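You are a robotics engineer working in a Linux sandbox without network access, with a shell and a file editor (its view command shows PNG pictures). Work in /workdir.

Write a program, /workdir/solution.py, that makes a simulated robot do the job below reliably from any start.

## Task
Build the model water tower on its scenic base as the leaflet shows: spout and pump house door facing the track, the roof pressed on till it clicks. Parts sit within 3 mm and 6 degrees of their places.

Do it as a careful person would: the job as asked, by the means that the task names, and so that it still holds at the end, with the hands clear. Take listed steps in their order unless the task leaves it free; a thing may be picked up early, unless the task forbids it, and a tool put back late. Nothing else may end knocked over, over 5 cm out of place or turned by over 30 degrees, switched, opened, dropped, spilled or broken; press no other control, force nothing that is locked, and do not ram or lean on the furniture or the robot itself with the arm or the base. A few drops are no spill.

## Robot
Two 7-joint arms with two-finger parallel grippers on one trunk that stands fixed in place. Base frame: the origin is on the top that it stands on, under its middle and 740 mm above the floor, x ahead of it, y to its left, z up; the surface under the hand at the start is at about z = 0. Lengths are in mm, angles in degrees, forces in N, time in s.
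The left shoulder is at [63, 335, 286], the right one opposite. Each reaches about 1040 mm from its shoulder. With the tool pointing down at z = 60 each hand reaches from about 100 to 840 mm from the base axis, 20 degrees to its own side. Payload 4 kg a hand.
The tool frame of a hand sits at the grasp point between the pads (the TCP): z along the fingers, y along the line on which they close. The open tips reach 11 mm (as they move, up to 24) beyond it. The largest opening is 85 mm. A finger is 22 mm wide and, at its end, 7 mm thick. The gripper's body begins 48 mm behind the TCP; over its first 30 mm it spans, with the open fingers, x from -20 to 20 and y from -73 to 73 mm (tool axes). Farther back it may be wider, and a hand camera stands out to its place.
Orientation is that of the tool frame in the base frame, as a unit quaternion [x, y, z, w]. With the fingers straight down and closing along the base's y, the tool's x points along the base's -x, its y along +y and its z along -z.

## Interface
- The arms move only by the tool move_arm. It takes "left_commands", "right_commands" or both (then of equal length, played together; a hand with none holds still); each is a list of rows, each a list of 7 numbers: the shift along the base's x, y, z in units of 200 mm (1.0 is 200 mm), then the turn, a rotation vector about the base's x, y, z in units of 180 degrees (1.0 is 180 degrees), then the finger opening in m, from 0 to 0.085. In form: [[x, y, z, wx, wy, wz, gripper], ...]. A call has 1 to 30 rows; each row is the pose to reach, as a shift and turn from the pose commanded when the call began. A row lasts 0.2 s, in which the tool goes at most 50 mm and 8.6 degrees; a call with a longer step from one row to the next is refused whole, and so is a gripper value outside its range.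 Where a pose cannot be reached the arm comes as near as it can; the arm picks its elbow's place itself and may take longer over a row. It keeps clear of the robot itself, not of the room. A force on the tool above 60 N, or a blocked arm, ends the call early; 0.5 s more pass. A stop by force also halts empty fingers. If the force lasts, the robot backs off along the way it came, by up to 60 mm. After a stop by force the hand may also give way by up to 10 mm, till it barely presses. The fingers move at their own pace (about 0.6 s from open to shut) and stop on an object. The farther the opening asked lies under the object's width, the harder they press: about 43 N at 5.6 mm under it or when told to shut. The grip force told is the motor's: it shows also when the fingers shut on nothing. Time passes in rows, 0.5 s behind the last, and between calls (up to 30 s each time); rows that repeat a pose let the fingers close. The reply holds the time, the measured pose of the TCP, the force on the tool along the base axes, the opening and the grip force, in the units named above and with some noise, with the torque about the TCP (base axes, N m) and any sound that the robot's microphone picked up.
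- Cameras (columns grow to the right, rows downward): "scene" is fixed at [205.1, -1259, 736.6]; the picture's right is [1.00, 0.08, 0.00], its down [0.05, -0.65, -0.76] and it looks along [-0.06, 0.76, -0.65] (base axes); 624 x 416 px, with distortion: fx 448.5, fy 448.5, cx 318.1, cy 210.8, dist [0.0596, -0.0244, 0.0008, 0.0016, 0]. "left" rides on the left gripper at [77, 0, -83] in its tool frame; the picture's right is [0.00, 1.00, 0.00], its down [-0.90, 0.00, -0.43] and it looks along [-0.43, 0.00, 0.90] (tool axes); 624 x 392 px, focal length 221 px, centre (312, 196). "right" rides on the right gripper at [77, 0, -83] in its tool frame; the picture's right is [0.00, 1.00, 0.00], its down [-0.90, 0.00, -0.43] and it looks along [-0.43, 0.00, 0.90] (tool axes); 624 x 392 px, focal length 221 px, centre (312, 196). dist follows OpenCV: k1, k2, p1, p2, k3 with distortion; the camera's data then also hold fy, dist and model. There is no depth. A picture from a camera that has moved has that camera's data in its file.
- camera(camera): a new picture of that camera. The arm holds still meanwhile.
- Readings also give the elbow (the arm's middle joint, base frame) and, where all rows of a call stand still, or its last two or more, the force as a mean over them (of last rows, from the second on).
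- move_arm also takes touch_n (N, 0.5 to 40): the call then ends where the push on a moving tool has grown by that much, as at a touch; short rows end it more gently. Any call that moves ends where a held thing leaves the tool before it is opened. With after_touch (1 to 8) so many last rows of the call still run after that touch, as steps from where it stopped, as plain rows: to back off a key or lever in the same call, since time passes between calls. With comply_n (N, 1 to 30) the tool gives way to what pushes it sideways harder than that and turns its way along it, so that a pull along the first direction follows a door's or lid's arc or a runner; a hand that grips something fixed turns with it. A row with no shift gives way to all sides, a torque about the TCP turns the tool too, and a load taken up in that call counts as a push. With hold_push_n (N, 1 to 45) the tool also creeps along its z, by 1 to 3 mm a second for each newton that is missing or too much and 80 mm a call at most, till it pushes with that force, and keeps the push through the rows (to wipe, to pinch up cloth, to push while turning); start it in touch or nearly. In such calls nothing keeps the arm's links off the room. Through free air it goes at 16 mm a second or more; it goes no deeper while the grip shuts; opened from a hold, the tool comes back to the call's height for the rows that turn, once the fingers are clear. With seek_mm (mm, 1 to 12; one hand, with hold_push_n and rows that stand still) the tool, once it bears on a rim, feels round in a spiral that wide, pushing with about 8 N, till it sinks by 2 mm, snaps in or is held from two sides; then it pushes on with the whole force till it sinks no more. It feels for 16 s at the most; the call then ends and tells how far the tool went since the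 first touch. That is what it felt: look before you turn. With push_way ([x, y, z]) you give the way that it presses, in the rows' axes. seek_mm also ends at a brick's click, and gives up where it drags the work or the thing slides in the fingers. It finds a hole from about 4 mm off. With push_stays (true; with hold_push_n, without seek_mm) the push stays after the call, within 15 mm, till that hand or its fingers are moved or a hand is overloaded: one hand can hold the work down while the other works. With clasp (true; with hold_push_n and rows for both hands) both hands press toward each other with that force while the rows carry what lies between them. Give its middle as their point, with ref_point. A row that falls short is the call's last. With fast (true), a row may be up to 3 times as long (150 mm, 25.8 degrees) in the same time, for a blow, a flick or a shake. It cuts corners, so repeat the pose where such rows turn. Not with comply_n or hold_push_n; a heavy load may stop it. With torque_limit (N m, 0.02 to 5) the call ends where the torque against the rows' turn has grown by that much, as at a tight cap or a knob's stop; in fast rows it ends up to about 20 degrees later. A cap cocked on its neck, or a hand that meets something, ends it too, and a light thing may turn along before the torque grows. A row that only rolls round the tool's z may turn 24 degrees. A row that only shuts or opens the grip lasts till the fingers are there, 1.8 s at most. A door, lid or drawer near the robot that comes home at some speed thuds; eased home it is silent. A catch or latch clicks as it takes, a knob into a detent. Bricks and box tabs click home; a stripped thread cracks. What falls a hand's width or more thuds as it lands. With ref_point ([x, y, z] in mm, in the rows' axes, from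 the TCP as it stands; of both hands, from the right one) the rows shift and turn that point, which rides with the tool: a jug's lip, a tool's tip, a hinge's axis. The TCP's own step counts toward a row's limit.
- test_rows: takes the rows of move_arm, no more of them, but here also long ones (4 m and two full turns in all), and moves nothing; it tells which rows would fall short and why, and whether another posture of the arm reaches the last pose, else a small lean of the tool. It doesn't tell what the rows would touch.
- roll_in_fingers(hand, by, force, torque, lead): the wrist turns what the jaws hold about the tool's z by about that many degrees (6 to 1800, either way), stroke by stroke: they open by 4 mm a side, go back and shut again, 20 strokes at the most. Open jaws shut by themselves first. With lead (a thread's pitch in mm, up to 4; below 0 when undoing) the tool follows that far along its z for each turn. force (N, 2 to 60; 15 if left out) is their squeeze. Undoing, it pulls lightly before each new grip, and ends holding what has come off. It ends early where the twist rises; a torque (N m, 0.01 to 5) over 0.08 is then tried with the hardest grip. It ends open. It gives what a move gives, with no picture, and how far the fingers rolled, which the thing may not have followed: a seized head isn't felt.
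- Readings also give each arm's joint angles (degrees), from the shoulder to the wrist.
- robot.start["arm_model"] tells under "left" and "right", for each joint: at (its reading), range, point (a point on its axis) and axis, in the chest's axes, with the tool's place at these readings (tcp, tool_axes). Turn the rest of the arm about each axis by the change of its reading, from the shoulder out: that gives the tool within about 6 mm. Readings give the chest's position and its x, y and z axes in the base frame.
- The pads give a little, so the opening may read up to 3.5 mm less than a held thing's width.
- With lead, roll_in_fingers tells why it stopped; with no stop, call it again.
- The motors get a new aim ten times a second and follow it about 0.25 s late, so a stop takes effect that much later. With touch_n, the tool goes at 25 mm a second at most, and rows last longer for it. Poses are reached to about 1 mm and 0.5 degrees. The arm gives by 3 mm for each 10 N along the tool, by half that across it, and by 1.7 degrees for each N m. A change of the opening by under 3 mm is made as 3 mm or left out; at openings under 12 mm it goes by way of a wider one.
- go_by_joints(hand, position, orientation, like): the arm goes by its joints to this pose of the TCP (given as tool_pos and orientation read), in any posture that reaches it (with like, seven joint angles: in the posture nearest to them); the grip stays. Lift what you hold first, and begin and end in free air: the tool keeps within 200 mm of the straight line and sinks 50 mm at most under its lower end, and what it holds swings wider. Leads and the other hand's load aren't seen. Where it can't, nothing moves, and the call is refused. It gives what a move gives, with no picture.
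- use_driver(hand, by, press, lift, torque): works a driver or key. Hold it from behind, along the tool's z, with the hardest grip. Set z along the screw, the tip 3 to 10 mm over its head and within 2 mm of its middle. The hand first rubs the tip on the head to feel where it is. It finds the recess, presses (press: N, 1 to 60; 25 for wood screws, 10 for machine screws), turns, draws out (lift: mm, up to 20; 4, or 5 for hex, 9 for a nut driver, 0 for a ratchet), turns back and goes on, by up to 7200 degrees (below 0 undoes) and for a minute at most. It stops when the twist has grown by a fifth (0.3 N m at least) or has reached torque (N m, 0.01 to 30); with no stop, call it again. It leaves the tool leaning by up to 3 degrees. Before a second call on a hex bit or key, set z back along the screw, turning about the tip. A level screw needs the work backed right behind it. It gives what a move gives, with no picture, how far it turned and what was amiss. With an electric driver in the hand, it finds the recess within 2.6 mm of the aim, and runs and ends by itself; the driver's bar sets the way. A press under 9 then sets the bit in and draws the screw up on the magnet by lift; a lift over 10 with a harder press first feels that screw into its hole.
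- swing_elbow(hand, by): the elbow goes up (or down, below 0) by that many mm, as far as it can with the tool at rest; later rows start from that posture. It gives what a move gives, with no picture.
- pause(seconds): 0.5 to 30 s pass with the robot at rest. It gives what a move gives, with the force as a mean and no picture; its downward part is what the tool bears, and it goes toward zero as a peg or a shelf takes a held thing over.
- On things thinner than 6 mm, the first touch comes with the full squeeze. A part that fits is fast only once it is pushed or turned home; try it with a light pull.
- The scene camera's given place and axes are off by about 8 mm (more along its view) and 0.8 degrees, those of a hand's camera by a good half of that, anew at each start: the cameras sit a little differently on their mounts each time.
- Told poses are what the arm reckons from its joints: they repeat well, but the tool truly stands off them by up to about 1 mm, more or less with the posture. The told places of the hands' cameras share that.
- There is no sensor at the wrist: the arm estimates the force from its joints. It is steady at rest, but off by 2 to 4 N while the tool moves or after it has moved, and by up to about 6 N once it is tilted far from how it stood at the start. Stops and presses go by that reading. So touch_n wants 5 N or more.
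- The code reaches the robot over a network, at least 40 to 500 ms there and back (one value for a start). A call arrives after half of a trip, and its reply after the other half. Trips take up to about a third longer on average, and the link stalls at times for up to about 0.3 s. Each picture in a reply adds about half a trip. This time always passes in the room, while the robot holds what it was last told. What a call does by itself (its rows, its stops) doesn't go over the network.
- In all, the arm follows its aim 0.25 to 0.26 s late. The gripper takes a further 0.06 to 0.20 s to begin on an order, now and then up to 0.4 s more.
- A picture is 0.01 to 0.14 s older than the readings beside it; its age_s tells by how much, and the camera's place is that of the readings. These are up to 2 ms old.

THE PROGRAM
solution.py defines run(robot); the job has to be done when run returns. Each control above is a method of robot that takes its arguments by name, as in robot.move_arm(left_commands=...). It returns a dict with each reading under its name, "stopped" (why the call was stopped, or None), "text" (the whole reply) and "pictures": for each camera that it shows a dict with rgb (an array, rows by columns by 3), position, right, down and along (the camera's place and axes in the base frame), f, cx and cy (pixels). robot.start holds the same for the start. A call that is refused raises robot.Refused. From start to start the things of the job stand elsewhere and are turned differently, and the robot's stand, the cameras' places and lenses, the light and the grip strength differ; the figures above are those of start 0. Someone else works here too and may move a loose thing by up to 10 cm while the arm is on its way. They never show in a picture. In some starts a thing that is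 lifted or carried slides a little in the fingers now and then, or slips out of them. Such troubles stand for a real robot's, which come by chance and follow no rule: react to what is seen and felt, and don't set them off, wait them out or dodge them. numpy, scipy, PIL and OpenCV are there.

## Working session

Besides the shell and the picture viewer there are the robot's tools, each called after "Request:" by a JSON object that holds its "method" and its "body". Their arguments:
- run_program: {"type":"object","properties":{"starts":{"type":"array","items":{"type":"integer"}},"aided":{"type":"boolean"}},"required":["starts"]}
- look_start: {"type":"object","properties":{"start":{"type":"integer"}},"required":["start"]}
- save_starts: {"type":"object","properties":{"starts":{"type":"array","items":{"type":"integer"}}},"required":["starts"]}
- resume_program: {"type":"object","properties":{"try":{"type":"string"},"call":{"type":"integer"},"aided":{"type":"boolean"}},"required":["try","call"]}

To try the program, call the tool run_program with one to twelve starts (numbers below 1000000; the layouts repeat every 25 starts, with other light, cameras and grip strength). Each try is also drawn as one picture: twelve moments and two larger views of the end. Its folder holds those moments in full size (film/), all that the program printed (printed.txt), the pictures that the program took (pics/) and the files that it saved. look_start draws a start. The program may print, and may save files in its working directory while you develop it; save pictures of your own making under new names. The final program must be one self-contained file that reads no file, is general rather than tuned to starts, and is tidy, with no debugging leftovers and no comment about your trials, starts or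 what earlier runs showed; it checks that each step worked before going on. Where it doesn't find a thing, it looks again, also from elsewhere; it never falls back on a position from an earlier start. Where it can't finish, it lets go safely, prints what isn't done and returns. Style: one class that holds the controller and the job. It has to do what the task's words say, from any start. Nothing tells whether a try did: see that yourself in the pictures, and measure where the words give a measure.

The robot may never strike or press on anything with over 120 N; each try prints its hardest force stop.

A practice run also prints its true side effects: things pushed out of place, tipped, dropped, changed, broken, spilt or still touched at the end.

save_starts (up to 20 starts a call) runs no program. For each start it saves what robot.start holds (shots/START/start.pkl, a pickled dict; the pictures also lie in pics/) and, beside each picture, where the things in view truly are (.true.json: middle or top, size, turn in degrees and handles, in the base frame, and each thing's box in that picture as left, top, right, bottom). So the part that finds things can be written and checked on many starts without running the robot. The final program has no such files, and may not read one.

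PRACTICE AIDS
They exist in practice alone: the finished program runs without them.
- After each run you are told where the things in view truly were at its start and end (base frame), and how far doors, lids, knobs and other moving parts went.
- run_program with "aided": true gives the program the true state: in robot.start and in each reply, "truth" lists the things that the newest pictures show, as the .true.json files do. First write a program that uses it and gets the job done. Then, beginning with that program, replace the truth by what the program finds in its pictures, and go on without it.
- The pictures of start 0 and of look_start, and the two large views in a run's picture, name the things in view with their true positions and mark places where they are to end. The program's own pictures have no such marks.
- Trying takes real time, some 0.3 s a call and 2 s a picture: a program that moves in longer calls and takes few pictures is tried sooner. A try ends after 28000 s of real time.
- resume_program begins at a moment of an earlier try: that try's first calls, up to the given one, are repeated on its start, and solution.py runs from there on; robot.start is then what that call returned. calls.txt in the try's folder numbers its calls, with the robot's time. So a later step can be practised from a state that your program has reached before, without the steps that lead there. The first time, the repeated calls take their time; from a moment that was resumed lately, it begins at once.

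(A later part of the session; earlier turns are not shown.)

```bash
cd /workdir && cat dev/src/04*.py
```

```text
# ---------------------------------------------------------------------------------- pictures

GAMMA = 2.0

# How far a thing may be from where it is thought to be: if it rests on the level, or in any way.
ROUGHLY = [6, 6, 0.1, 0.05, 0.05, 10]
NEARLY = [1.5, 1.5, 0.1, 0.05, 0.05, 2]
LOOSELY = [3, 3, 3, 5, 5, 5]

# The table as a plan of square cells.
CELL = 4
PLAN = np.float32(grid(range(-400, 1000, CELL), range(-1200, 1200, CELL), [0])).reshape(-1, 2400 // CELL, 3)


def within(spot, radius):
    """The cells of the plan that are that near to a spot."""
    return norm(PLAN[..., :2] - spot[:2], axis=-1) < radius


def make_view(picture):
    """A picture, freed of distortion, with its camera's pose and its gradients."""
    rgb, focal = picture['rgb'], np.array([picture['f'], picture.get('fy', picture['f'])])
    centre = np.array([picture['cx'], picture['cy']]) - 0.5
    if 'dist' in picture:
        lens = np.array([[focal[0], 0, centre[0]], [0, focal[1], centre[1]], [0, 0, 1]])
        rgb = cv2.undistort(rgb, lens, np.array(picture['dist'], float))
    axes = Rotation.from_matrix(np.transpose([picture[k] for k in ('right', 'down', 'along')]))
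    light = cv2.GaussianBlur((rgb / np.float32(255)) ** GAMMA, (0, 0), 0.6)
    return Record(rgb=rgb, focal=focal, centre=centre, size=np.array(rgb.shape[1::-1]),
                  pose=frame(picture['position'], axes.as_matrix()), foreground=[],
                  slopes=[cv2.Scharr(light, -1, *way, scale=2000).astype(np.int16)
                          for way in ((1, 0), (0, 1))],
                  gain=255 / 64000 / GAMMA * (light.mean(2) + 0.002) ** (1 / GAMMA - 1))


def project(view, points):
    local = (points - view.pose[:3, 3]) @ view.pose[:3, :3]
    return local[..., :2] / np.maximum(local[..., 2:], 1) * view.focal + view.centre


def hidden(eye, points, bodies):
    """Which of the points the bodies hide from the eye."""
    covered = np.zeros(len(points), bool)
    for body in bodies:
        back = inv(body.pose)
        covered |= cast(body.model, placed(back, eye), (points - eye) @ back[:3, :3].T)[0] < 0.99
    return covered


def in_picture(view, pixels):
    return ((pixels > 2) & (pixels < view.size - 3)).all(-1)


def shown_edges(body, view, others):
    """The numbers of the body's edge points at which the view should show an edge."""
    model, eye = body.model, placed(inv(body.pose), view.pose[:3, 3])
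    facing = np.einsum('nj,nkj->nk', model.edges - eye, model.flanks) < 0
    points = placed(body.pose, model.edges)
    shown = np.flatnonzero(((facing[:, 0] != facing[:, 1]) | facing[:, 0] & model.sharp)
                           & in_picture(view, project(view, points)))
    rays = model.edges[shown] - eye
    aside = 0.15 * unit(np.cross(rays, model.tangents[shown]))
    (far_a, solid_a, normal_a), (far_b, solid_b, normal_b) = (
        cast(model, eye, rays + side * aside) for side in SIDES)
    foremost = np.abs(np.minimum(far_a, far_b) - 1) * norm(rays, axis=1) < 1.5
    contrast = ((model.materials[solid_a] != model.materials[solid_b])
                | ((normal_a * normal_b).sum(1) < 0.8))
    shown = shown[foremost & contrast]
    return shown[~hidden(view.pose[:3, 3], points[shown], others + view.foreground)]


def nearest_edges(view, pixels, normals, leeway):
    """How far along each normal the picture has an edge across it, and how surely (0 to 1)."""
    steps = np.arange(-np.ceil(2.5 * leeway) - 1, np.ceil(2.5 * leeway) + 1.1, 0.5)
    probes = (pixels[:, None] + steps[:, None] * normals[:, None]).astype(np.float32)
    gx, gy = (cv2.remap(slope, probes, None, cv2.INTER_CUBIC).astype(np.float32)
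              for slope in view.slopes)
    across = norm(gx * normals[:, None, :1] + gy * normals[:, None, 1:], axis=2)
    aligned = across ** 2 / ((gx ** 2 + gy ** 2).sum(2) + 1e-6)
    before, here, after = across[:, :-2], across[:, 1:-1], across[:, 2:]
    peak = (here > before) & (here >= after)
    offsets = steps[1:-1] + peak * (before - after) / np.minimum(before - 2 * here + after, -1e-6) / 4
    contrast = here * cv2.remap(view.gain, probes, None, cv2.INTER_LINEAR)[:, 1:-1]
    weights = (peak * contrast ** 2 / (contrast ** 2 + 64) * aligned[:, 1:-1] ** 4
               * np.exp(-(offsets / leeway) ** 2 / 2))
    total = weights.sum(1)
    return (weights * offsets).sum(1) / (total + 1e-9), total / (total + 0.15)


def edge_equations(body, shown, view, leeway, pivot):
    """How edge points move in the picture with a twist about the pivot, and how far they should."""
    if not len(shown):
        return np.zeros((0, 6)), np.zeros(0), np.zeros(0)
    points = placed(body.pose, body.model.edges[shown])
    pixels = project(view, points)
    along = unit(project(view, points + body.model.tangents[shown] @ body.pose[:3, :3].T) - pixels)
    normals = along[:, ::-1] * (-1, 1)
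    depths = (points - view.pose[:3, 3]) @ view.pose[:3, 2:3]
    pulls = np.c_[normals * view.focal, -(normals * (pixels - view.centre)).sum(1)] / depths
    pulls = pulls @ view.pose[:3, :3].T
    return (np.c_[pulls, np.radians(np.cross(points - pivot, pulls))],
            *nearest_edges(view, pixels, normals, leeway))


def fit(body, views, others, spread, pivot=None):
    """Moves the body onto its edges in the pictures, and tells what share of them it found.

    The spread says how far it may be off, as a twist about the pivot or else about its origin.
    """
    start = anchor = body.pose if pivot is None else frame(pivot)
    prior, relative = np.diag(10 / np.square(spread)), inv(anchor) @ body.pose
    for leeways in ((2.5, 2, 1.5, 1.2), (1, 0.8, 0.7, 0.7)):
        shown = [shown_edges(body, view, others) for view in views]
        for leeway in leeways:
            motion, offsets, weights = map(np.concatenate, zip(*(
                edge_equations(body, some, view, leeway, anchor[:3, 3])
                for some, view in zip(shown, views))))
            weighted = motion.T * weights / leeway
            anchor = twisted(anchor, np.linalg.solve(
                weighted @ motion + prior, weighted @ offsets + prior @ twist_between(anchor, start)))
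            body.pose = anchor @ relative
    return weights.sum() / (len(weights) + 10)


def share_found(body, view, others):
    """What share of the body's edges one view shows where they should be."""
    weights = edge_equations(body, shown_edges(body, view, others), view, 0.7, np.zeros(3))[2]
    return weights.sum() / (len(weights) + 10)


def turned_by_rungs(pose, view, others):
    """The pose of a standing ladder, turned till its rungs run as they do in a view from above.

    Their edges are too short and too thin to tell this one by one.
    """
    heights = np.arange(30, 114, 0.5)
    line = placed(pose, np.outer(heights, UP))
    heights = heights[in_picture(view, project(view, line))
                      & ~hidden(view.pose[:3, 3], line, others + view.foreground)]
    front, side, above = np.abs(unit(placed(inv(pose), view.pose[:3, 3]) - 80 * UP))
    if pose[2, 2] < 0.99 or len(heights) < 60 or front < 1.5 * side or above < 0.3:
        return pose
    strip, grey = grid([0], np.linspace(-3.5, 3.5, 8), heights), np.float32(view.rgb).mean(2)
    poses, smears = pose @ frame(rotation=turn('z', np.arange(-24, 24.1, 0.5))), []
    for trial in poses:
        pixels = np.float32(project(view, placed(trial, strip))).reshape(8, -1, 2)
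        steps = np.diff(cv2.remap(grey, pixels, None, cv2.INTER_CUBIC))
        smears.append(steps.var(0).mean() / steps.var())
    return poses[cv2.GaussianBlur(np.array(smears), (0, 0), 2).argmin()]


def tints(rgb):
    smooth = cv2.GaussianBlur(rgb.astype(np.float32), (0, 0), 0.7)
    return np.log(smooth + 4) @ np.float32([[1, 0, 0], [-1, -1, 1], [0, 1, 0]])


def add_maps(view, table_tint):
    """Maps where the view has edges in each of eight directions, and where it has each colour."""
    gx, gy = (slope * view.gain[..., None] for slope in view.slopes)
    across, diagonal = (gx * gx - gy * gy).sum(2), (2 * gx * gy).sum(2)
    power = np.hypot(across, diagonal)
    strength = power / (power + max(60, 8 * np.median(power)))
    direction = np.arctan2(diagonal, across)
    crest = power > 0.6 * cv2.dilate(power, None)
    lines = [crest * strength * ((1 + np.cos(direction - np.float32(k * np.pi / 4))) / 2) ** 6 for k in range(8)]
    lines = [cv2.GaussianBlur(cv2.dilate(line, None), (0, 0), 0.8) for line in lines]
    tint = tints(view.rgb) - table_tint
    colours = {}
    for name, (mean, spread) in COLOURS.items():
        off = tint - np.float32(mean)
        off[..., 2] -= np.clip(off[..., 2], -SHADOW, 0)
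        colours[name] = (1 + np.square(off / np.float32(spread)).sum(2) / 6) ** -2
    # The ladder is as pale as the table, but full of edges.
    colours['ivory'] = cv2.dilate(colours['ivory'] * cv2.GaussianBlur(strength, (0, 0), 1.5), None)
    view.maps = (255 * np.array([*lines, *colours.values()])).astype(np.uint8)


def mask(view, blockers):
    """Maps where the view is clear of these bodies and of the hand that took it."""
    columns, rows = view.size // 4
    pixels = grid(range(rows), range(columns))[:, ::-1] * 4 + 1.5
    rays = np.c_[(pixels - view.centre) / view.focal, np.ones(len(pixels))] @ view.pose[:3, :3].T
    eye = view.pose[:3, 3]
    blocked = hidden(eye, eye + rays * eye[2] / np.maximum(-rays[:, 2:], 0.05),
                     blockers + view.foreground)
    view.clear = cv2.resize(1 - blocked.reshape(rows, columns).astype(np.uint8), view.size,
                            interpolation=cv2.INTER_NEAREST)
    view.clear[[0, -1]] = view.clear[:, [0, -1]] = 0


def look_up(view, points, layers):
    """The maps' values where the points show, and whether they do."""
    u, v = np.moveaxis(np.clip(project(view, points) + 0.5, 0, view.size - 1).astype(int), -1, 0)
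    return view.maps[layers, v, u] / 255, view.clear[v, u]


def colour_layers(paint):
    return np.array([8 + list(COLOURS).index(name) if name in COLOURS else -1 for name in paint], int)


def thinned(numbers, count):
    return numbers[np.linspace(0, len(numbers) - 1, min(count, len(numbers))).astype(int)]


def likeness(model, pose, shifts, view):
    """How like the model the view is at shifts of a pose (0 to 1), and what share of it is in sight."""
    eye = placed(inv(pose), view.pose[:3, 3] - shifts.mean(0))
    facing = np.einsum('nj,nkj->nk', model.edges - eye, model.flanks) < 0
    rim = thinned(np.flatnonzero((facing[:, 0] != facing[:, 1]) | facing[:, 0] & model.sharp), 90)
    points = placed(pose, model.edges[rim])
    middle = points + shifts.mean(0)
    along = project(view, middle + model.tangents[rim] @ pose[:3, :3].T) - project(view, middle)
    layers = (np.round(np.arctan2(along[:, 1], along[:, 0]) * 8 / np.pi).astype(int) + 4) % 8
    values, clear = look_up(view, points + shifts[:, None], layers)
    match, sight = (values * clear).sum(1) / (clear.sum(1) + 1), clear.mean(1)
    face = thinned(np.flatnonzero(np.isin(model.paint, list(COLOURS))
                                  & ((unit(eye - model.skin) * model.normals).sum(1) > 0.2)), 50)
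    if len(face):
        values, clear = look_up(view, placed(pose, model.skin[face]) + shifts[:, None],
                                colour_layers(model.paint[face]))
        match = np.sqrt(match * (values * clear).sum(1) / (clear.sum(1) + 1))
    return match, sight


def scores(model, poses, shifts, views):
    """The likeness of each pose at each shift, over the views that show it best."""
    middle = placed(poses[0], model.middle) + shifts.mean(0)
    worth = [look_up(view, middle, 0)[1] / norm(middle - view.pose[:3, 3]) ** 2 for view in views]
    best = [k for k in np.argsort(worth)[::-1][:4] if worth[k] > 0] or [len(views) - 1]
    total, weight = np.zeros((2, len(poses), len(shifts)))
    for k, (number, pose) in product(best, enumerate(poses)):
        match, sight = likeness(model, pose, shifts, views[k])
        sight = sight * (worth[k] / worth[best[0]] if worth[k] else 1)
        total[number] += match * sight
        weight[number] += sight
    return total / (weight + 0.15)


def best_match(model, poses, shifts, views):
    """The score and the pose of the best of the poses at the best of the shifts."""
    table = scores(model, poses, shifts, views)
    number, shift = np.unravel_index(table.argmax(), table.shape)
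    return table.max(), frame(shifts[shift]) @ poses[number]


def match_near(kind, pose, views):
    """The best match for a part that rests like this, near this place and turned in any way."""
    model = MODELS[kind]
    step = max(3, model.radius / 18)
    period = 360 / SYMMETRY[kind] if abs(pose[2, 2]) > 0.99 else 360
    coarse = min(15, np.degrees(2 * step / model.radius))
    for angles, offsets in ((np.arange(0, period, coarse), np.arange(-7, 8) * step),
                            (np.linspace(-coarse, coarse, 7), np.linspace(-step, step, 7))):
        middle = placed(pose, model.middle)
        poses = frame(middle, turn('z', angles)) @ frame(-middle) @ pose
        score, pose = best_match(model, poses, grid(offsets, offsets, [0]), views)
    return score, pose


def on_table(view, picture, height):
    """A picture as it falls on the cells of the table's plan, at a height above them."""
    lens = np.array([[view.focal[0], 0, view.centre[0]], [0, view.focal[1], view.centre[1]], [0, 0, 1]])
    cells = np.transpose([(0, CELL, 0), (CELL, 0, 0), PLAN[0, 0] + height * UP - view.pose[:3, 3]])
    return cv2.warpPerspective(picture, lens @ view.pose[:3, :3].T @ cells, PLAN.shape[1::-1],
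                               flags=cv2.INTER_LINEAR | cv2.WARP_INVERSE_MAP).astype(np.float32)


def agreement(views, layers, heights):
    """For each cell of the plan: how well all views agree on these colours at these heights."""
    total, weight = 0.1 * np.log(0.08), 0.1
    for view in views:
        clear = [on_table(view, view.clear, height) for height in heights]
        values = sum(on_table(view, view.maps[layer], height) * free
                     for layer, height, free in zip(layers, heights, clear)) / 255
        worth = sum(clear) / len(clear) * 400 ** 2 / np.square(PLAN - np.float32(view.pose[:3, 3])).sum(2)
        total, weight = total + worth * np.log(values / (sum(clear) + 1e-6) + 0.08), weight + worth
    return np.exp(total / weight) - 0.08


def likely_spots(model, views, allowed, count):
    """The spots where the views have the colours of an upright model, with table round it."""
    skin, out = model.skin, norm(model.skin[:, :2], axis=1)
    painted = np.flatnonzero(np.isin(model.paint, list(COLOURS)))
    core = painted[np.argsort(out[painted])[:len(painted) // 6]]
    core = thinned(core[np.argsort(skin[core, 2])], 6)
    reach = out.max() / CELL
    votes = cv2.GaussianBlur(agreement(views, colour_layers(model.paint[core]), skin[core, 2]),
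                             (0, 0), reach / 4)
    table = agreement(views, colour_layers(['table']), [0])
    ring = np.zeros((2 * int(reach) + 13,) * 2, np.float32)
    cv2.circle(ring, (int(reach) + 6,) * 2, int(reach) + 4, 1, 3)
    ring /= ring.sum()
    votes = (votes - 0.6 * cv2.filter2D(votes, -1, ring)) * cv2.filter2D(table, -1, ring) * allowed
    spots = []
    for _ in range(count):
        row, column = np.unravel_index(votes.argmax(), votes.shape)
        spots.append(PLAN[row, column])
        cv2.circle(votes, (column, row), int(reach) + 2, -1, -1)
    return spots


def sightings(kind, views, allowed, count):
    """The scores and poses at which the views may show an upright thing, the best first."""
    found = [match_near(kind, frame(spot), views)
             for spot in likely_spots(MODELS[kind], views, allowed, count)]
    return sorted(found, key=lambda sighting: -sighting[0])


def coloured_spots(model, views, allowed, count):
    """The points, at any height, at which the views agree best on the model's main colour."""
    layer = np.bincount(colour_layers(model.paint[np.isin(model.paint, list(COLOURS))])).argmax()
    heights, spots = np.arange(4, 160, 8), []
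    votes = np.array([cv2.GaussianBlur(agreement(views, [layer], [height]), (0, 0), 2.5) * allowed
                      for height in heights])
    for _ in range(count):
        level, row, column = np.unravel_index(votes.argmax(), votes.shape)
        spots.append(PLAN[row, column] + heights[level] * UP)
        votes[:, within(spots[-1], model.radius + 10)] = -1
    return spots


def rockings(degrees, axes):
    """No turn, and turns by that much to and fro about each of the axes."""
    return np.array([np.eye(3), *(turn(axis, side * degrees) for axis in axes for side in SIDES)])


def lying_matches(kind, spot, views, others, leaning):
    """Scores and poses for a part near a spot, in each of its rests; the best first.

    Where other things are near, it may also lie on them, or lean out of a rest about these axes.
    """
    model, found = MODELS[kind], []
    column = spot + np.outer(np.linspace(-spot[2], 0, 12), UP)
    propped = min(clearance(column, body) for body in others) < model.radius + 10
    for rest, lean in product(rests_of(kind), rockings(20, leaning if propped else '')):
        rotation = lean @ rest[:3, :3]
        low = -((model.corners - model.middle) @ rotation[2]).min()
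        found += [match_near(kind, frame((*spot[:2], z), rotation) @ frame(-model.middle), views)
                  for z in (low, max(low + 15, spot[2]))[:1 + propped]]
    return sorted(found, key=lambda match: -match[0])


def is_borne(body, others):
    """Tells whether a body lies on the table or on another, and neither in the table nor the base."""
    points = placed(body.pose, body.model.cloud)
    floors = [clearance(points, other) for other in others if other.model is MODELS['base']]
    gaps = [clearance(points, other) for other in others]
    return min([points[:, 2].min(), *floors]) > -3.5 and min(points[:, 2].min(), *gaps) < 4


def fit_upright(kind, spot, views, others):
    """The merit and the pose of the best fit of a thing that stands on the table near a spot."""
    score, pose = match_near(kind, frame(spot * (1, 1, 0)), views)
    trial = Record(model=MODELS[kind], pose=pose)
    return score * fit(trial, views, others, ROUGHLY), trial.pose


def fit_lying(kind, spot, views, others):
    """The merit and the pose of the best fit of a part that lies in any way near a spot."""
    model, trials = MODELS[kind], []
    spot, = coloured_spots(model, views, within(spot, 35), 1)
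    for _, pose in lying_matches(kind, spot, views, others, 'xy')[:16]:
        for step in (4, 4, 3, 3, 2, 2, 1.5, 1):
            middle, turns = placed(pose, model.middle), rockings(75 * step / model.radius, 'xyz')
            _, pose = best_match(model, frame(middle, turns) @ frame(-middle) @ pose,
                                 grid(*[(-step, 0, step)] * 3), views)
        trial = Record(model=model, pose=pose)
        share = fit(trial, views, others, LOOSELY, placed(pose, model.middle))
        merit = share * scores(model, [trial.pose], np.zeros((1, 3)), views)[0, 0]
        trials.append((merit if is_borne(trial, others) else 0.6 * merit, trial.pose))
    merit, pose = max(trials, key=lambda trial: trial[0])
    return merit, grounded(model, pose)


def landmarks(views):
    """The points in the room at which like features of two views meet."""
    sift, features, points = cv2.SIFT_create(1500, contrastThreshold=0.02), [], []
    for view in views:
        spots, marks = sift.detectAndCompute(view.rgb, view.clear)
        rays = np.c_[(cv2.KeyPoint_convert(spots) - view.centre) / view.focal, np.ones(len(spots))]
        features.append((view.pose[:3, 3], unit(rays @ view.pose[:3, :3].T), unit(marks)))
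    for (eye_a, rays_a, marks_a), (eye_b, rays_b, marks_b) in combinations(features, 2):
        in_plane = np.abs(unit(np.cross(eye_b - eye_a, rays_a)) @ rays_b.T) < 0.007
        alike = marks_a @ marks_b.T * in_plane
        partner = alike.argmax(1)
        mutual = (alike.argmax(0)[partner] == np.arange(len(alike))) & (alike.max(1) > 0.85)
        rays_a, rays_b = rays_a[mutual], rays_b[partner[mutual]]
        across = np.cross(rays_a, rays_b)
        far = (np.cross(eye_b - eye_a, rays_b) * across).sum(1) / ((across ** 2).sum(1) + 1e-9)
        sound = (far > 100) & (far < 900) & (norm(across, axis=1) > 0.15)
        points.append((eye_a + far[:, None] * rays_a)[sound])
    return np.vstack(points)


def leaflets_in(views):
    """The leaflets that the views show: leaning planes full of landmarks, with the right outline."""
    points, headings, found = landmarks(views), turn('z', np.arange(360)), []
    points = points[(points[:, 2] > 25) & (points[:, 2] < 270)]
    while True:
        feet = headings[:, :, 1] @ points.T - points[:, 2] * np.tan(np.radians(LEAFLET_LEAN))
        votes = np.float32([np.histogram(row, np.arange(-1201, 1202, 2))[0] for row in feet])
        heading, line = np.unravel_index(cv2.GaussianBlur(votes, (0, 1), 2).argmax(), votes.shape)
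        on_sheet = np.abs(feet[heading] - (2 * line - 1200)) < 6
        if on_sheet.sum() < 20:
            return found
        along = headings[heading][:, 0]
        pose = frame(rotation=headings[heading]) @ frame((np.median(points[on_sheet] @ along),
                                                          2 * line - 1200, 0))
        leaflet = Record(model=LEAFLET)
        _, leaflet.pose = best_match(LEAFLET, [pose], np.outer(range(-180, 181, 3), along), views)
        if fit(leaflet, views, [STAND], ROUGHLY) < 0.6:
            return found
        found.append(leaflet)
        points = points[np.abs(feet[heading] - (2 * line - 1200)) > 25]


def mount_by_pads(picture, views):
    """Where a camera sits on its hand, from the pads, which all its views show in the same place."""
    still = make_view({**picture, 'rgb': np.percentile([view.rgb for view in views], 60, axis=0)})
    still.pose, gap = CAMERA_MOUNT, views[0].gap
    add_maps(still, 0)
    mask(still, [])
    pads, backing = Record(model=pad_model(gap)), Record(model=pad_backing(gap), pose=np.eye(4))
    shifts = grid(*[np.linspace(-13, 13, 27)] * 3)
    table = scores(pads.model, [np.eye(4)], shifts, [still])[0]
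    trials = []
    for shift in shifts[np.argsort(-table)[:60:5]]:
        pads.pose = frame(shift)
        trials.append((fit(pads, [still], [backing], [3, 3, 3, 0.001, 0.001, 1]), pads.pose))
    return inv(max(trials, key=lambda trial: trial[0])[1]) @ CAMERA_MOUNT


def mount_by_base(mount, base, views, others, spread):
    """Turns a camera's mount about the pads till its views agree on the base, which moves along."""
    prior = np.diag(30 / np.square([0.3, 0.3, 0.5, 0.7, 0.7, 0.15, *spread]))
    start, change = base.pose, np.eye(4)
    for leeways in ((5, 4, 3, 3, 2), (2, 1.5, 1.2, 1, 0.8, 0.8)):
        shown = [shown_edges(base, view, others) for view in views]
        for leeway in leeways:
            normal = prior
            right = prior @ np.r_[twist_between(change, np.eye(4)), twist_between(base.pose, start)]
            for view, some in zip(views, shown):
                view.pose = view.tool @ change @ mount
                motion, offsets, weights = edge_equations(base, some, view, leeway, base.pose[:3, 3])
                own = edge_equations(base, some, view, leeway, view.tool[:3, 3])[0]
                motion = np.c_[-own @ np.kron(np.eye(2), view.tool[:3, :3]), motion]
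                normal = normal + motion.T * weights @ motion
                right = right + motion.T * weights @ offsets
            step = np.linalg.solve(normal, right)
            change, base.pose = twisted(change, step[:6]), twisted(base.pose, step[6:])
    return change @ mount
```

```bash
cd /workdir && cat dev/src/06*.py dev/src/07*.py
```

```text
    # ---- looking

    def snap(self):
        """A picture from the working hand; its camera's pose is taken from the tool's."""
        view = make_view(self.robot.camera(camera=self.hand)['pictures'][self.hand])
        view.gap = float(self.reading('finger_gap'))
        view.tool = frame(self.reading('tool_pos'), view.pose[:3, :3] @ CAMERA_MOUNT[:3, :3].T)
        view.pose = view.tool @ self.mounts[self.hand]
        view.foreground = [Record(model=finger_model(round(view.gap)), pose=view.tool)]
        if self.held:
            view.foreground.append(Record(model=self.held.model, pose=view.tool @ self.held.in_hand))
        if self.hand in self.table_tints:
            add_maps(view, self.table_tints[self.hand])
        return view

    def look_at(self, point, distance, slants, unlike):
        """A view of a point from about that far, not from where the given views were taken."""
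        heading, slant, reach = grid(range(0, 360, 15), slants, distance * np.array([1, 1.2, 1.5])).T
        rotations = turn('z', heading) @ turn('y', 15 - slant) @ POINTING_DOWN
        ways = rotations @ turn('y', -15)[:, 2]
        eyes = point - reach[:, None] * ways
        poses = frame(eyes - rotations @ CAMERA_MOUNT[:3, 3], rotations)
        joints = joints_for(self.hand, poses)
        costs = (np.abs((joints - self.reading('joint angles')) * JOINT_EFFORT).max(1)
                 + 150 * (reach / distance - 1) + 2 * np.abs(slant - slants[0]))
        for view in unlike:
            apart = np.degrees(norm(ways - unit(point - view.pose[:3, 3]), axis=1))
            costs += 8 * np.maximum(0, 32 - apart)
        points, gap = self.obstacles(10), self.openings[self.hand]
        for k in np.argsort(costs)[:np.isfinite(costs).sum()]:
            if (self.lowest(poses[k], gap) >= self.cruise
                    and self.room(self.hand, joints[k], points, gap) >= 25
                    and not hidden(eyes[k], point[None], [STAND, *self.leaflets])[0]
                    and self.travel(poses[k])):
                return [self.snap()]
        return []

    def look_round(self, point, distance, count, slants=(30, 15, 45)):
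        """Views of a point from that many sides, or as many as there are ways to."""
        views = []
        for _ in range(count):
            views += self.look_at(point, distance, slants, views)
        return views

    def explain(self, views, without=None):
        """Masks the known things in the views, so that they are not taken for the one sought."""
        for view in views:
            mask(view, self.bodies(without))
        return views

    def overview(self, point):
        """Views all round a point; they also show where the camera sits and how the table looks."""
        self.set_opening(WIDEST)
        views = self.look_round(point, 430, 6, (25, 40))
        if len(views) < 3:
            return []
        self.mounts[self.hand] = mount_by_pads(self.robot.start['pictures'][self.hand], views)
        self.table_tints[self.hand] = np.median([tints(view.rgb)[:230:3, ::3] for view in views],
                                                axis=(0, 1, 2))
        for view in views:
            view.pose = view.tool @ self.mounts[self.hand]
            add_maps(view, self.table_tints[self.hand])
        return self.explain(views, self.base)

    def calibrate(self, views, spread):
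        self.mounts[self.hand] = mount_by_base(self.mounts[self.hand], self.base, views,
                                               self.bodies(self.base), spread)

    def switch_to(self, hand):
        """Works with this hand from now on; a new one first gets to know its camera."""
        self.use(hand)
        if hand not in self.table_tints:
            views = self.overview(self.base.pose[:3, 3])
            if not views:
                raise InterruptedError(f'the {hand} hand gets no view of the base')
            self.calibrate(views, [1, 1, 1, 0.01, 0.01, 0.3])

    # ---- finding things

    def base_spots(self):
        """Where to look for the base: where the scene camera sees its like, then all over."""
        scene = make_view(self.robot.camera(camera='scene')['pictures']['scene'])
        add_maps(scene, np.median(tints(scene.rgb), axis=(0, 1)))
        found = sightings('base', self.explain([scene]), within((0, 0), 950), 4)
        sweep = turn('z', [0, 40, -40, 80, -80])[:, :, 0] * [[400], [500], [500], [650], [650]]
        return [pose[:3, 3] for score, pose in found if score > 0.2] + list(sweep)

    def find_base(self):
        """Finds the base, and gives views from all round it."""
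        spots = self.base_spots()
        for _ in range(len(spots) + 2):
            if not spots:
                break
            spot = spots.pop(0)
            self.use(min(HANDS, key=lambda hand: norm(SHOULDERS[hand] - spot)))
            views = self.overview(spot)
            if views:
                score, pose = sightings('base', views, within(spot, 450), 3)[0]
                if score > 0.35 and norm(pose[:3, 3] - spot) < 80:
                    self.base.pose = pose
                    return views
                if score > 0.35:
                    spots.insert(0, pose[:3, 3])
        raise RuntimeError('the base is nowhere to be seen')

    def survey(self):
        """Finds the base, the leaflets, the parts and the bare table between them."""
        for hand in HANDS:
            self.hand = hand
            self.park()
        self.hand = None
        views = self.find_base()
        self.calibrate(views, [5, 5, 1, 0.01, 0.01, 2])
        self.leaflets = leaflets_in(self.explain(views))
        self.cruise = CRUISE if self.leaflets else ALOFT
        bare = agreement(views, colour_layers(['table']), [0]) > 0.4
        for part in sorted(self.parts, key=lambda part: SEARCH_ORDER.index(part.kind)):
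            part.spot = self.base.pose[:3, 3]
            if self.find_upright(part, views, within(part.spot, 600)):
                bare |= within(part.spot, part.model.radius + 10)
        known = [*(body.pose[:3, 3] for body in self.bodies()), *SHOULDERS.values()]
        hull = ConvexHull(np.array(known)[:, :2]).equations
        self.bare = bare & (PLAN[..., :2] @ hull[:, :2].T + hull[:, 2] < 45).all(-1)

    def recognise(self, body, spots, fitting, count, sure):
        """Looks at spots from that many sides, till it is sure; tells whether the thing is at one."""
        best = 0.16, None
        for k, spot in enumerate(spots):
            if best[0] <= sure and all(norm(spot - other) > 25 for other in spots[:k]):
                close = self.look_round(spot, 210 + body.model.radius, count)
                if close:
                    trial = fitting(body.kind, spot, self.explain(close, self.base), self.bodies())
                    best = max(best, trial, key=lambda merit_and_pose: merit_and_pose[0])
        if best[1] is not None:
            body.pose, body.spot = best[1], placed(best[1], body.model.middle) * (1, 1, 0)
        return best[1] is not None

    def find_upright(self, body, views, allowed):
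        """Looks for a thing that stands on the table, where the views show its like."""
        spots = [placed(pose, body.model.middle)
                 for score, pose in sightings(body.kind, self.explain(views), allowed, 4)
                 if score > 0.25]
        return self.recognise(body, spots, fit_upright, 2, 0.22)

    def find_fallen(self, part, views, allowed):
        """Looks for a part that lies in any way, even on the base, where the views show its like."""
        spots = coloured_spots(part.model, self.explain(views, self.base), allowed, 5)
        spots.sort(key=lambda spot: norm((spot - part.spot)[:2]) / 2000
                   - lying_matches(part.kind, spot, views, self.bodies(), '')[0][0])
        return self.recognise(part, spots[:3], fit_lying, 4, 0.25)

    def find(self, body):
        """Looks for a lost thing where it last was, and then in wider and wider rings."""
        search = self.find_upright if body is self.base else self.find_fallen
        views = self.look_round(body.spot, 330, 3)
        for radius, count in ((0, 0), (200, 5), (400, 9)):
            for way in turn('z', np.linspace(0, 360, count, endpoint=False))[:, :, 0]:
                views += self.look_round(body.spot + radius * way, 330, 1)
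            if views and search(body, views, within(body.spot, radius + 170)):
                return
        raise RuntimeError(f'the {body.kind} is nowhere to be seen')

    def find_lost(self):
        if self.base.pose is None:
            cruise, self.cruise = self.cruise, ALOFT
            self.find(self.base)
            self.follow_base()
            self.cruise = cruise
        for part in self.parts:
            if part.pose is None:
                self.find(part)

    # ---- measuring

    def follow_base(self):
        for part in self.parts:
            if part.seat is not None:
                part.pose = self.base.pose @ part.seat

    def refit(self, body, views, spread):
        """Measures a thing anew; it is lost if the last view doesn't show it where it should."""
        before = body.pose
        fit(body, views, self.bodies(body), spread)
        if body.kind == 'ladder':
            body.pose = turned_by_rungs(body.pose, views[-1], self.bodies(body))
        if share_found(body, views[-1], self.bodies(body)) < 0.25:
            body.pose = before
            self.lose(body, 'is no longer where it was')

    def refit_load(self, view):
        """Measures how the held part sits in the fingers, in which it may have slid down."""
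        fingers, load = view.foreground
        riding = Record(**{**vars(view), 'pose': self.mounts[self.hand], 'foreground': []})
        others = [Record(model=body.model, pose=inv(view.tool) @ body.pose)
                  for body in [fingers, *self.bodies()]]
        pads, trials = (fingertip(view.gap) - 8) * UP, []
        for slide in (0, -2, 2, 4, 6, 8):
            trial = Record(model=load.model, pose=frame(-slide * view.tool[2, :3]) @ self.held.in_hand)
            share = fit(trial, [riding], others, [0.3, 0.2, 0.3, 0.3, 0.7, 0.4], pads)
            trials.append((share - 0.007 * abs(slide), trial.pose))
        share, self.held.in_hand = max(trials, key=lambda trial: trial[0])
        load.pose = view.tool @ self.held.in_hand
        return share

    def measure_seat(self, seat, support, views):
        """Where a seat is, by the base and by the things that bear it."""
        self.refit(self.base, views, NEARLY)
        self.follow_base()
        goal, twists = self.base.pose @ seat, [np.zeros(6)]
        for body in self.parts:
            if body.kind == support and body.seat is not None:
                fit(body, views, self.bodies(body), [1, 1, 0.1, 0.05, 0.05, 1])
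                twists.append(twist_between(goal, body.pose @ inv(body.seat) @ seat))
        return twisted(goal, np.mean(twists[1:] or twists, axis=0))

    # ---- choosing a hand, a grasp and a way

    def crowding(self, hand, pose, gap, rise, points):
        """How tight the way straight down to a tool pose is; infinite if it is blocked."""
        room = np.inf
        for stage in (raised(pose, height) for height in (0, 25, 60, rise)):
            room = min(room, self.room(hand, joints_for(hand, stage), points, gap, stage))
            if not room > 1.5:
                return np.inf
        return 30 / room - 1

    def passes_by(self, part, pose, grasp, gap):
        """Tells whether the open hand can go straight up from a grasp without meeting the part."""
        points = placed(inv(grasp), part.model.cloud[::3])
        up = (pose @ grasp)[2, :3]
        return all(hand_distances(points - height * up, gap).min() > 1 for height in range(6, 70, 9))

    def best_transfer(self, part, start, end):
        """The best hand and grasp to carry a part from one pose to another, or None."""
        grasps, widths, handicaps = grasps_of(part.kind)
        points, rises = self.obstacles(3, part), (self.rise(start), self.rise(end))
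        stations = np.array([start, end])[:, None] @ spins_of(part.kind)
        tools = stations[:, None] @ grasps[:, None]
        spans = np.broadcast_to(widths[:, None], tools.shape[1:3])
        costs = np.array([[reach_costs(hand, tools[k], spans, rises[k]) for k in (0, 1)]
                          for hand in HANDS])
        extra = handicaps + [[0 if hand == self.hand else 6] for hand in HANDS]
        unchecked = np.ones(costs.shape, bool)
        for effort in range(1500):
            # The longer the search, the more it prefers the ends that it has checked for room.
            guesses = costs + unchecked * effort / 50
            totals = extra + guesses.min(3).sum(1)
            if not np.isfinite(totals.min()):
                break
            h, g = np.unravel_index(totals.argmin(), totals.shape)
            spins = guesses[h, :, g].argmin(1)
            if not unchecked[h, (0, 1), g, spins].any():
                return Record(part=part, cost=totals[h, g], hand=HANDS[h], grasp=grasps[g],
                              width=widths[g], start=stations[0, spins[0]], end=stations[1, spins[1]])
            for k, spin in enumerate(spins):
                if unchecked[h, k, g, spin]:
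                    gap, unchecked[h, k, g, spin] = round(widths[g]) + SPARE[k], False
                    costs[h, k, g, spin] += (
                        self.crowding(HANDS[h], tools[k, g, spin], gap, rises[k], points)
                        if self.passes_by(part, stations[k, spin], grasps[g], gap) else np.inf)
        return None

    def stopovers(self, part, rest):
        """Poses in which the part may rest like this on bare table, at the roomiest places first."""
        free = (self.bare & within(self.base.pose[:3, 3], 350)).astype(np.uint8)
        cells = np.round((self.obstacles(CELL, part) - PLAN[0, 0])[:, :2] / CELL).astype(int)
        free[tuple(np.clip(cells, 0, np.subtract(free.shape, 1)).T)] = 0
        room = CELL * cv2.distanceTransform(free, cv2.DIST_L2, 5)
        for count in range(10):
            row, column = np.unravel_index(room.argmax(), room.shape)
            if room[row, column] < norm(placed(rest, part.model.corners)[:, :2], axis=1).max() + 12:
                return
            cv2.circle(room, (column, row), 60 // CELL, 0, -1)
            yield from frame(PLAN[row, column], turn('z', 30 * count + np.arange(0, 360, 90))) @ rest

    def transfers(self, part, start, ends, enough):
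        """The transfers from a pose to the first so many of these ends that can be reached."""
        found = (self.best_transfer(part, start, end) for end in ends)
        return list(islice(filter(None, found), enough))

    def detours(self, part, rests, ends):
        """First legs of ways to one of the ends on which the part is set down and grasped anew."""
        for rest in rests:
            for first in self.transfers(part, part.pose, self.stopovers(part, rest), 12):
                seconds = self.transfers(part, first.end, ends, 3)
                if seconds:
                    first.cost += 5 + min(second.cost for second in seconds)
                    yield first

    def ways(self, part, goal):
        """Transfers that bring a part to its goal or nearer to it; a fallen one is stood up first."""
        if part.pose[2, 2] > 0.9:
            ends, rests, fair = [goal], [np.eye(4)], 30
        else:
            ends, fair = list(islice(self.stopovers(part, np.eye(4)), 16)), 60
            rests = sorted(rests_of(part.kind)[1:], key=lambda rest: -rest[2, :3] @ part.pose[2, :3])
        found = self.transfers(part, part.pose, ends, 8)
        if not any(transfer.cost < fair for transfer in found):
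            found += islice(self.detours(part, rests, ends), 8)
        return found

    def plan(self, kind, goal):
        """The best transfer for a loose part of this kind; one that has fallen goes first."""
        loose = [part for part in self.parts if part.kind == kind and part.seat is None]
        fallen = [part for part in loose if part.pose[2, 2] < 0.999 or part.pose[2, 3] > 3]
        plans = [transfer for part in fallen or loose for transfer in self.ways(part, goal)]
        if not plans:
            raise RuntimeError(f'there is no way to grasp the {kind} and bring it to its place')
        return min(plans, key=lambda plan: plan.cost)
```

```bash
cd /workdir && cat dev/src/08*.py dev/debug.py tmp/p3.py tmp/rep.py
```

```text
    # ---- handling a part

    def grip(self, width, force):
        """Shuts the fingers step by step, as the pump house breaks in a firm grip, till they press
        with that force; tells whether they hold something of that width."""
        for squeeze in (4, 7, 10):
            self.set_opening(max(width - squeeze, 0))
            if self.reading('finger_force') > force:
                break
        return self.is_gripping() and abs(self.reading('finger_gap') - width) < 3.5

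    def pick(self, plan):
        """Comes down on a part, measuring it on the way, and lifts it."""
        part, views = plan.part, []
        self.switch_to(plan.hand)
        self.set_opening(plan.width + SPARE[0])
        part.pose, rise = plan.start, self.rise(plan.start)
        self.hover(raised(part.pose @ plan.grasp, rise))
        for height in (rise, 35, 0):
            self.advance(raised(part.pose @ plan.grasp, height))
            views.append(self.snap())
            self.refit(part, views, ROUGHLY)
        self.advance(part.pose @ plan.grasp)
        if not self.grip(plan.width, 22 if part.kind == 'roof' else 10):
            self.set_opening(plan.width + SPARE[0])
            self.lose(part, 'did not come between the pads as it should')
        # The pads square the part up, but leave it as it stood in their own plane.
        pads = frame((fingertip(plan.width) - 8) * UP)
        off = twist_between(pads, inv(self.tool()) @ part.pose @ plan.grasp @ pads)
        part.in_hand = twisted(pads, off * (1, 0, 1, 0, 1, 0)) @ inv(plan.grasp @ pads)
        self.held = part
        self.move(raised(self.tool(), 20), stride=10)

    def release(self, pose):
        """Lets go of the held part, which rests at this pose, and lifts the hand off it."""
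        self.held.pose, self.held = pose, None
        self.set_opening(self.reading('finger_gap') + SPARE[1])
        self.move(raised(self.tool(), 30), stride=6)
        self.withdraw()

    def set_down(self, pose):
        """Sets the held part down on the table."""
        part = self.held
        self.carry(pose)
        self.refit_load(self.snap())
        self.advance(raised(pose, 12) @ inv(part.in_hand))
        self.move(raised(pose, -4) @ inv(part.in_hand), stride=2, touch_n=7)
        self.release(pose)

    def insert(self, seat, support):
        """Brings the held part over its seat and lowers it in; gives the pose that it then has."""
        part, views, goal = self.held, [], self.base.pose @ seat
        self.carry(goal)
        for height in ((self.tool() @ part.in_hand - goal)[2, 3], RIM + 20):
            self.advance(raised(goal, height) @ inv(part.in_hand))
            views.append(self.snap())
            self.refit_load(views[-1])
            goal = self.measure_seat(seat, support, views[-2:])
        for along, across in NUDGES:
            self.advance(raised(goal, RIM + 4) @ inv(part.in_hand))
            views.append(self.snap())
            self.refit_load(views[-1])
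            goal = self.measure_seat(seat, support, [views[1], views[-1]])
            sideways = self.tool()[:3, 1]
            aim = frame(along * np.cross(sideways, UP) + across * sideways) @ goal @ inv(part.in_hand)
            self.settle(raised(aim, RIM + 3), part.in_hand[:3, 3])
            self.move(raised(self.tool(), aim[2, 3] - self.tool()[2, 3]), stride=1.5,
                      touch_n=8 if part.kind == 'spout' else 14)
            if self.is_home(part, aim):
                return goal
            self.move(raised(self.tool(), aim[2, 3] + RIM + 4 - self.tool()[2, 3]), stride=5)
        raise InterruptedError(f'the {part.kind} does not go into its seat')

    def is_home(self, part, aim):
        return self.tool()[2, 3] - aim[2, 3] < 3.5

    def press_roof(self):
        """Presses the held roof down, harder and harder, till it clicks."""
        for _ in range(12):
            if self.clicked or self.reading('wrist_force')[2] > 40:
                break
            self.move(raised(self.tool(), -2))
        if not self.clicked:
            raise InterruptedError('the roof does not click')
        self.move(raised(self.tool(), 0.3 * max(self.reading('wrist_force')[2] - 3, 0)))

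    def is_seated(self, part, views):
        """Tells whether the views show a part at its seat."""
        trial = Record(model=part.model, pose=self.base.pose @ part.seat)
        share = fit(trial, views, self.bodies(part), LOOSELY)
        middle = frame(part.model.middle)
        off = twist_between(self.base.pose @ part.seat @ middle, trial.pose @ middle)
        off[2] = max(off[2], 0)
        return self.verdict(part, share, off)

    def verdict(self, part, share, off):
        return share > 0.35 and norm(off[:3]) < 2.5 and norm(off[3:]) < 4.5

    def inspect(self, parts, views):
        """Checks that parts are in their seats, with more views for one that doesn't seem to be."""
        self.refit(self.base, views, NEARLY)
        self.follow_base()
        for part in parts:
            middle = placed(part.pose, part.model.middle)
            if not (self.is_seated(part, views)
                    or self.is_seated(part, self.look_round(middle, 230, 4, (50, 40, 30)))):
                part.seat = None
                self.lose(part, 'is not in its seat')

    def put(self, seat, support):
        """Puts the held part into its seat, lets go, and sees that it stays."""
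        part, self.clicked = self.held, False
        goal = self.insert(seat, support)
        if part.kind == 'roof':
            self.press_roof()
        part.seat = seat
        self.release(goal)
        views = [self.snap()]
        views += self.look_at(placed(goal, part.model.middle), 240, (45, 30), views)
        self.inspect([part], views)

    def put_away(self):
        """Sets the held part down wherever there is room for it."""
        part, gap = self.held, round(float(self.reading('finger_gap'))) + SPARE[1]
        points = self.obstacles(3)
        for pose in self.stopovers(part, rests_of(part.kind)[0]):
            tool, rise = pose @ inv(part.in_hand), self.rise(pose)
            if (np.isfinite(reach_costs(self.hand, tool[None], np.array([gap]), rise)[0])
                    and np.isfinite(self.crowding(self.hand, tool, gap, rise, points))):
                return self.set_down(pose)
        return self.set_down(part.pose)

    # ---- the job

    def steps_left(self):
        taken = [part.seat[:3, 3] for part in self.parts if part.seat is not None]
        return [step for step in STEPS if all(norm(seat - step[1]) > 1 for seat in taken)]

    def do_step(self, kind, place, support):
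        """Puts a part of this kind into its place, or else down where it can be grasped better."""
        plan = self.plan(kind, self.base.pose @ frame(place))
        seat, fallen = inv(self.base.pose) @ plan.end, plan.start[2, 2] < 0.9
        self.pick(plan)
        if norm(seat[:3, 3] - place) < 1:
            self.put(seat, support)
        else:
            self.set_down(plan.end)
            if fallen:
                self.lose(plan.part, 'had fallen and has been set down anew')

    def inspect_tower(self):
        """Looks all round the model, and checks every part that has been put in."""
        seated = [part for part in self.parts if part.seat is not None]
        if seated:
            self.inspect(seated, self.look_round(placed(self.base.pose, 50 * UP), 260, 4, (50, 40, 30)))

    def work(self):
        """Does step after step, and after each setback finds out how things stand."""
        setbacks, upset = Counter(), False
        while True:
            steps = self.steps_left()
            try:
                self.withdraw()
                self.find_lost()
                if self.held:
                    self.put_away()
                if upset or not steps:
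                    self.inspect_tower()
                if not steps:
                    return
                upset = False
                self.do_step(*steps[0])
            except (InterruptedError, self.robot.Refused) as setback:
                print(f'Setback: {setback}.')
                setbacks[len(steps)], upset = setbacks[len(steps)] + 1, True
                if setbacks[len(steps)] > 11:
                    raise RuntimeError('there were too many setbacks') from setback

    def stand_down(self):
        """Sets down what the hand still holds, and takes the arm out of the way."""
        for action in (self.withdraw, self.put_away, self.withdraw, self.park):
            with suppress(InterruptedError, self.robot.Refused):
                if self.held or action != self.put_away:
                    action()

    def build(self):
        try:
            self.survey()
            self.work()
            print('The water tower is built.')
        except (RuntimeError, InterruptedError, self.robot.Refused) as trouble:
            undone = ', '.join(step[0] for step in self.steps_left())
            print(f'Stopped, as {trouble}. Not in place: {undone}.')
        self.stand_down()


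def run(robot):
    Builder(robot).build()


import pickle, time, traceback
np.set_printoptions(precision=1,suppress=True,linewidth=200)
KIND={'scenic base':'base','timber bent':'bent','pipe housing':'pipe housing','tower ladder':'ladder','pump house':'pump house','tank platform':'platform','water tank':'tank','water spout':'spout','tank roof':'roof'}
def true_pose(t):
    k=KIND.get(t['name']); R=turn('z',t['yaw']); c=np.array([*t['centre'][:2],t['foot_top_z'][0]])
    if 'leaflet' in t['name']: return frame(c+R@[0,-96.5,0],R)
    return frame(c+R@[0,{'spout':7,'platform':11}.get(k,0),0],R)
LIMIT=1500
class Rec:
    def __init__(s,robot): s.r=robot; s.start=robot.start; s.Refused=robot.Refused; s.log=[]; s.n=0; s.state=dict(robot.start); s.now=robot.start.get('truth',[]); s.out=open('log.txt','w'); s.t0=time.time()
    def say(s,*a): print(s.n,f'p{len(s.log)-1}',' '.join(' '.join(str(x).split()).replace('[ ','[').replace(' ]',']') for x in a),file=s.out,flush=True)
    def __getattr__(s,n):
        def f(**k):
            s.n+=1
            if time.time()-s.t0>LIMIT: raise KeyError('out of time')
            try: r=getattr(s.r,n)(**k)
            except s.Refused as e: s.say('REFUSED',n,np.round(k.get('like',0)),e); raise
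            s.state.update(r); s.now=r.get('truth',s.now); b=s.b
            if n=='camera':
                p=dict(r['pictures'][k['camera']]); p['rgb']=cv2.imencode('.png',p['rgb'])[1]
                s.log.append(dict(cam=k['camera'],pic=p,n=s.n,state={a:v for a,v in s.state.items() if a not in('pictures','text')},held=b.held and (b.held.kind,b.held.in_hand),mount=b.mounts.get(k['camera']),tint=b.table_tints.get(k['camera']),poses=[(q.kind,q.pose,q.seat) for q in [b.base,*b.parts]]))
            elif r['stopped'] or r.get('heard'):
                why=r['stopped'] or ''
                s.say('#',n,'touch' if 'changed by as' in why else why[:110],r.get('heard') or '','F',b.reading('wrist_force'))
            return r
        return f
def run(robot):
    R=Rec(robot); b=R.b=Builder(R); t0=time.process_time()
    def err(kind,pose):
        T=[t for t in R.now if KIND.get(t['name'])==kind]
        if not T or pose is None: return '-'
        t=min(T,key=lambda t:norm(true_pose(t)[:3,3]-pose[:3,3])); e=twist_between(true_pose(t),pose); per=360/SYMMETRY[kind]; e[5]=(e[5]+per/2)%per-per/2
        if t['tilt']>5: e=np.r_[placed(pose,MODELS[kind].middle)-t['centre'],np.degrees(np.arccos(np.clip(pose[2,2],-1,1)))-t['tilt']]
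        return f"{e}"+(f" TILT {t['tilt']}" if t['tilt'] else '')
    def wrap(name,after,before=None):
        old=getattr(b,name)
        def f(*a,**k):
            if before: before(*a,**k)
            r=old(*a,**k); after(r,*a,**k); return r
        setattr(b,name,f)
    def spy(name):
        old=globals()[name]
        def f(kind,spot,*a):
            r=old(kind,spot,*a); R.say(name,kind,round(r[0],2),placed(r[1],MODELS[kind].middle),'up',r[1][2,:3],err(kind,r[1])); return r
        globals()[name]=f
    spy('fit_upright'); spy('fit_lying')
    wrap('carry',lambda r,goal:R.say('carried',(b.tool()@b.held.in_hand)[2,3].round(),'joints',b.reading('joint angles').round(),'vs',joints_for(b.hand,b.tool()).round()))
    wrap('calibrate',lambda r,*a:R.say('calib',b.hand,twist_between(CAMERA_MOUNT,b.mounts[b.hand]),err('base',b.base.pose)))
    wrap('survey',lambda r:R.say('survey',[(l.pose[:2,3].round().tolist(),round(np.degrees(np.arctan2(l.pose[1,0],l.pose[0,0])))) for l in b.leaflets],'cpu',round(time.process_time()-t0),'t',R.state['time']))
    wrap('plan',lambda p,*a:R.say('PLAN',p.part.kind,p.hand,p.width,'cost',round(p.cost),p.grasp[:3,3],'slants',[round(np.degrees(np.arccos(np.clip(-(q@p.grasp)[2,2],-1,1)))) for q in (p.start,p.end)],'to',p.end[:3,3]))
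    wrap('refit',lambda r,body,views,sp:R.say('refit',body.kind,round(share_found(body,views[-1],b.bodies(body)),2),err(body.kind,body.pose)))
    wrap('refit_load',lambda r,v:R.say('load',b.held.kind,np.round(r,2),err(b.held.kind,b.tool()@b.held.in_hand),'grip',b.reading('finger_gap'),b.reading('finger_force')))
    wrap('is_home',lambda r,part,aim:R.say('home',part.kind,r,twist_between(aim,b.tool()),'F',b.reading('wrist_force')))
    wrap('verdict',lambda r,part,share,off:R.say('seated',part.kind,r,round(share,2),off,'true',err(part.kind,b.base.pose@part.seat)))
    wrap('lose',lambda *a:0,lambda body,why:R.say('LOSE',body.kind,why,err(body.kind,body.pose)))
    wrap('withdraw',lambda *a:0)
    try: job(b,R,int(abs(robot.start["left_tool_pos"][0]*10))) if "job" in globals() else b.build()
    except Exception: print(traceback.format_exc()[-1200:])
    finally:
        R.say('end cpu',round(time.process_time()-t0),'t',R.state['time'],'real',round(time.time()-R.t0))
        pickle.dump(dict(log=R.log,start=robot.start,leaflets=[l.pose for l in b.leaflets],bare=b.bare),open('log.pkl','wb'))
exec(open('dev/lib.py').read())
ALL=pickle.load(open('tmp/all.pkl','rb'))
def world(i):
    b=Builder(Record(start={})); T=ALL[i]; b.cruise=CRUISE
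    b.base.pose=true_pose([t for t in T if t['name']=='scenic base'][0])
    b.leaflets=[Record(model=LEAFLET,pose=true_pose(t)) for t in sorted(T,key=lambda t:t['name'],reverse=True) if 'leaflet' in t['name']]
    b.parts=[Record(kind=KIND[t['name']],model=MODELS[KIND[t['name']]],pose=true_pose(t),seat=None) for t in T if t['name'] in KIND and t['name']!='scenic base']
    known=[*(q.pose[:3,3] for q in b.bodies()),*SHOULDERS.values()]; hull=ConvexHull(np.array(known)[:,:2]).equations
    b.bare=(PLAN[...,:2]@hull[:,:2].T+hull[:,2]<45).all(-1)
    b.hand=min(HANDS,key=lambda h:norm(SHOULDERS[h]-b.base.pose[:3,3])); return b
def slant(p): return np.degrees(np.arccos(np.clip(-p[2,2],-1,1)))
def lane_of(b,r):
    b.held=r.part; r.part.in_hand=inv(r.grasp); tool=raised(r.start@r.grasp,20); b.tool=lambda:tool; b.openings[b.hand]=r.width-4; out=[]
    b.move=lambda p,**k:out.append(int(round((p@r.part.in_hand)[2,3]))); b.play=lambda t,**k:out.append(int((twisted(tool,t[-1])@r.part.in_hand)[2,3])) or True; b.withdraw=lambda:0; b.hover=lambda p:out.append('HIGH')
    b.carry(r.end); b.held=None; return f'{out[0]}:{out[-1]}'
if __name__=='__main__':
  for i in eval(sys.argv[1]):
    b=world(i); txt=[]; t=time.time()
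    for kind,place,rim in STEPS:
        if not [p for p in b.parts if p.kind==kind and p.seat is None]: continue
        T=b.base.pose@frame(place)
        for _ in range(3):
            r=b.plan(kind,T); b.hand=r.hand; txt.append(f"{kind.split()[-1][:2]} {r.hand[0]}{r.cost:.0f}/{slant(r.start@r.grasp):.0f} {lane_of(b,r)}"); r.part.pose=r.end
            if norm(r.end[:3,3]-T[:3,3])<1: r.part.seat=inv(b.base.pose)@r.end; break
    print(i,'|'.join(txt),round(time.time()-t),flush=True)
# summary of runs: python3 tmp/rep.py PREFIX
import sys,glob,re,numpy as np
for d in sorted(glob.glob('/workdir/runs/'+sys.argv[1]+'_start*'),key=lambda r:int(r.split('start')[1])):
    L=open(d+'/log.txt').read().split('\n'); print('==',d.split('/')[-1])
    for l in L:
        w=l.split()
        if len(w)<3: continue
        m=re.findall(r'\[([-\d. ]+)\]',l); e=np.array(m[-1].split(),float) if m else np.zeros(6); k=w[2]
        show=k in('LOSE','REFUSED','end') or (k=='#' and 'snap' not in l) or ' False ' in l
        if k=='load' and (np.abs(e[:3]).max()>1.8 or 'TILT' in l and int(l.split('TILT ')[1].split()[0])>2): show=True
        if k=='fit_lying' or k=='fit_upright' and (np.abs(e[:3]).max()>3 or float(l.split(' [')[0].split()[-1])<.22): show=True
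        if k=='PLAN' and int(l.split('cost ')[1].split()[0])>25: show=True
        if k=='survey' and len(sys.argv)>2: show=True
        if show: print('  ',l[:140])
```

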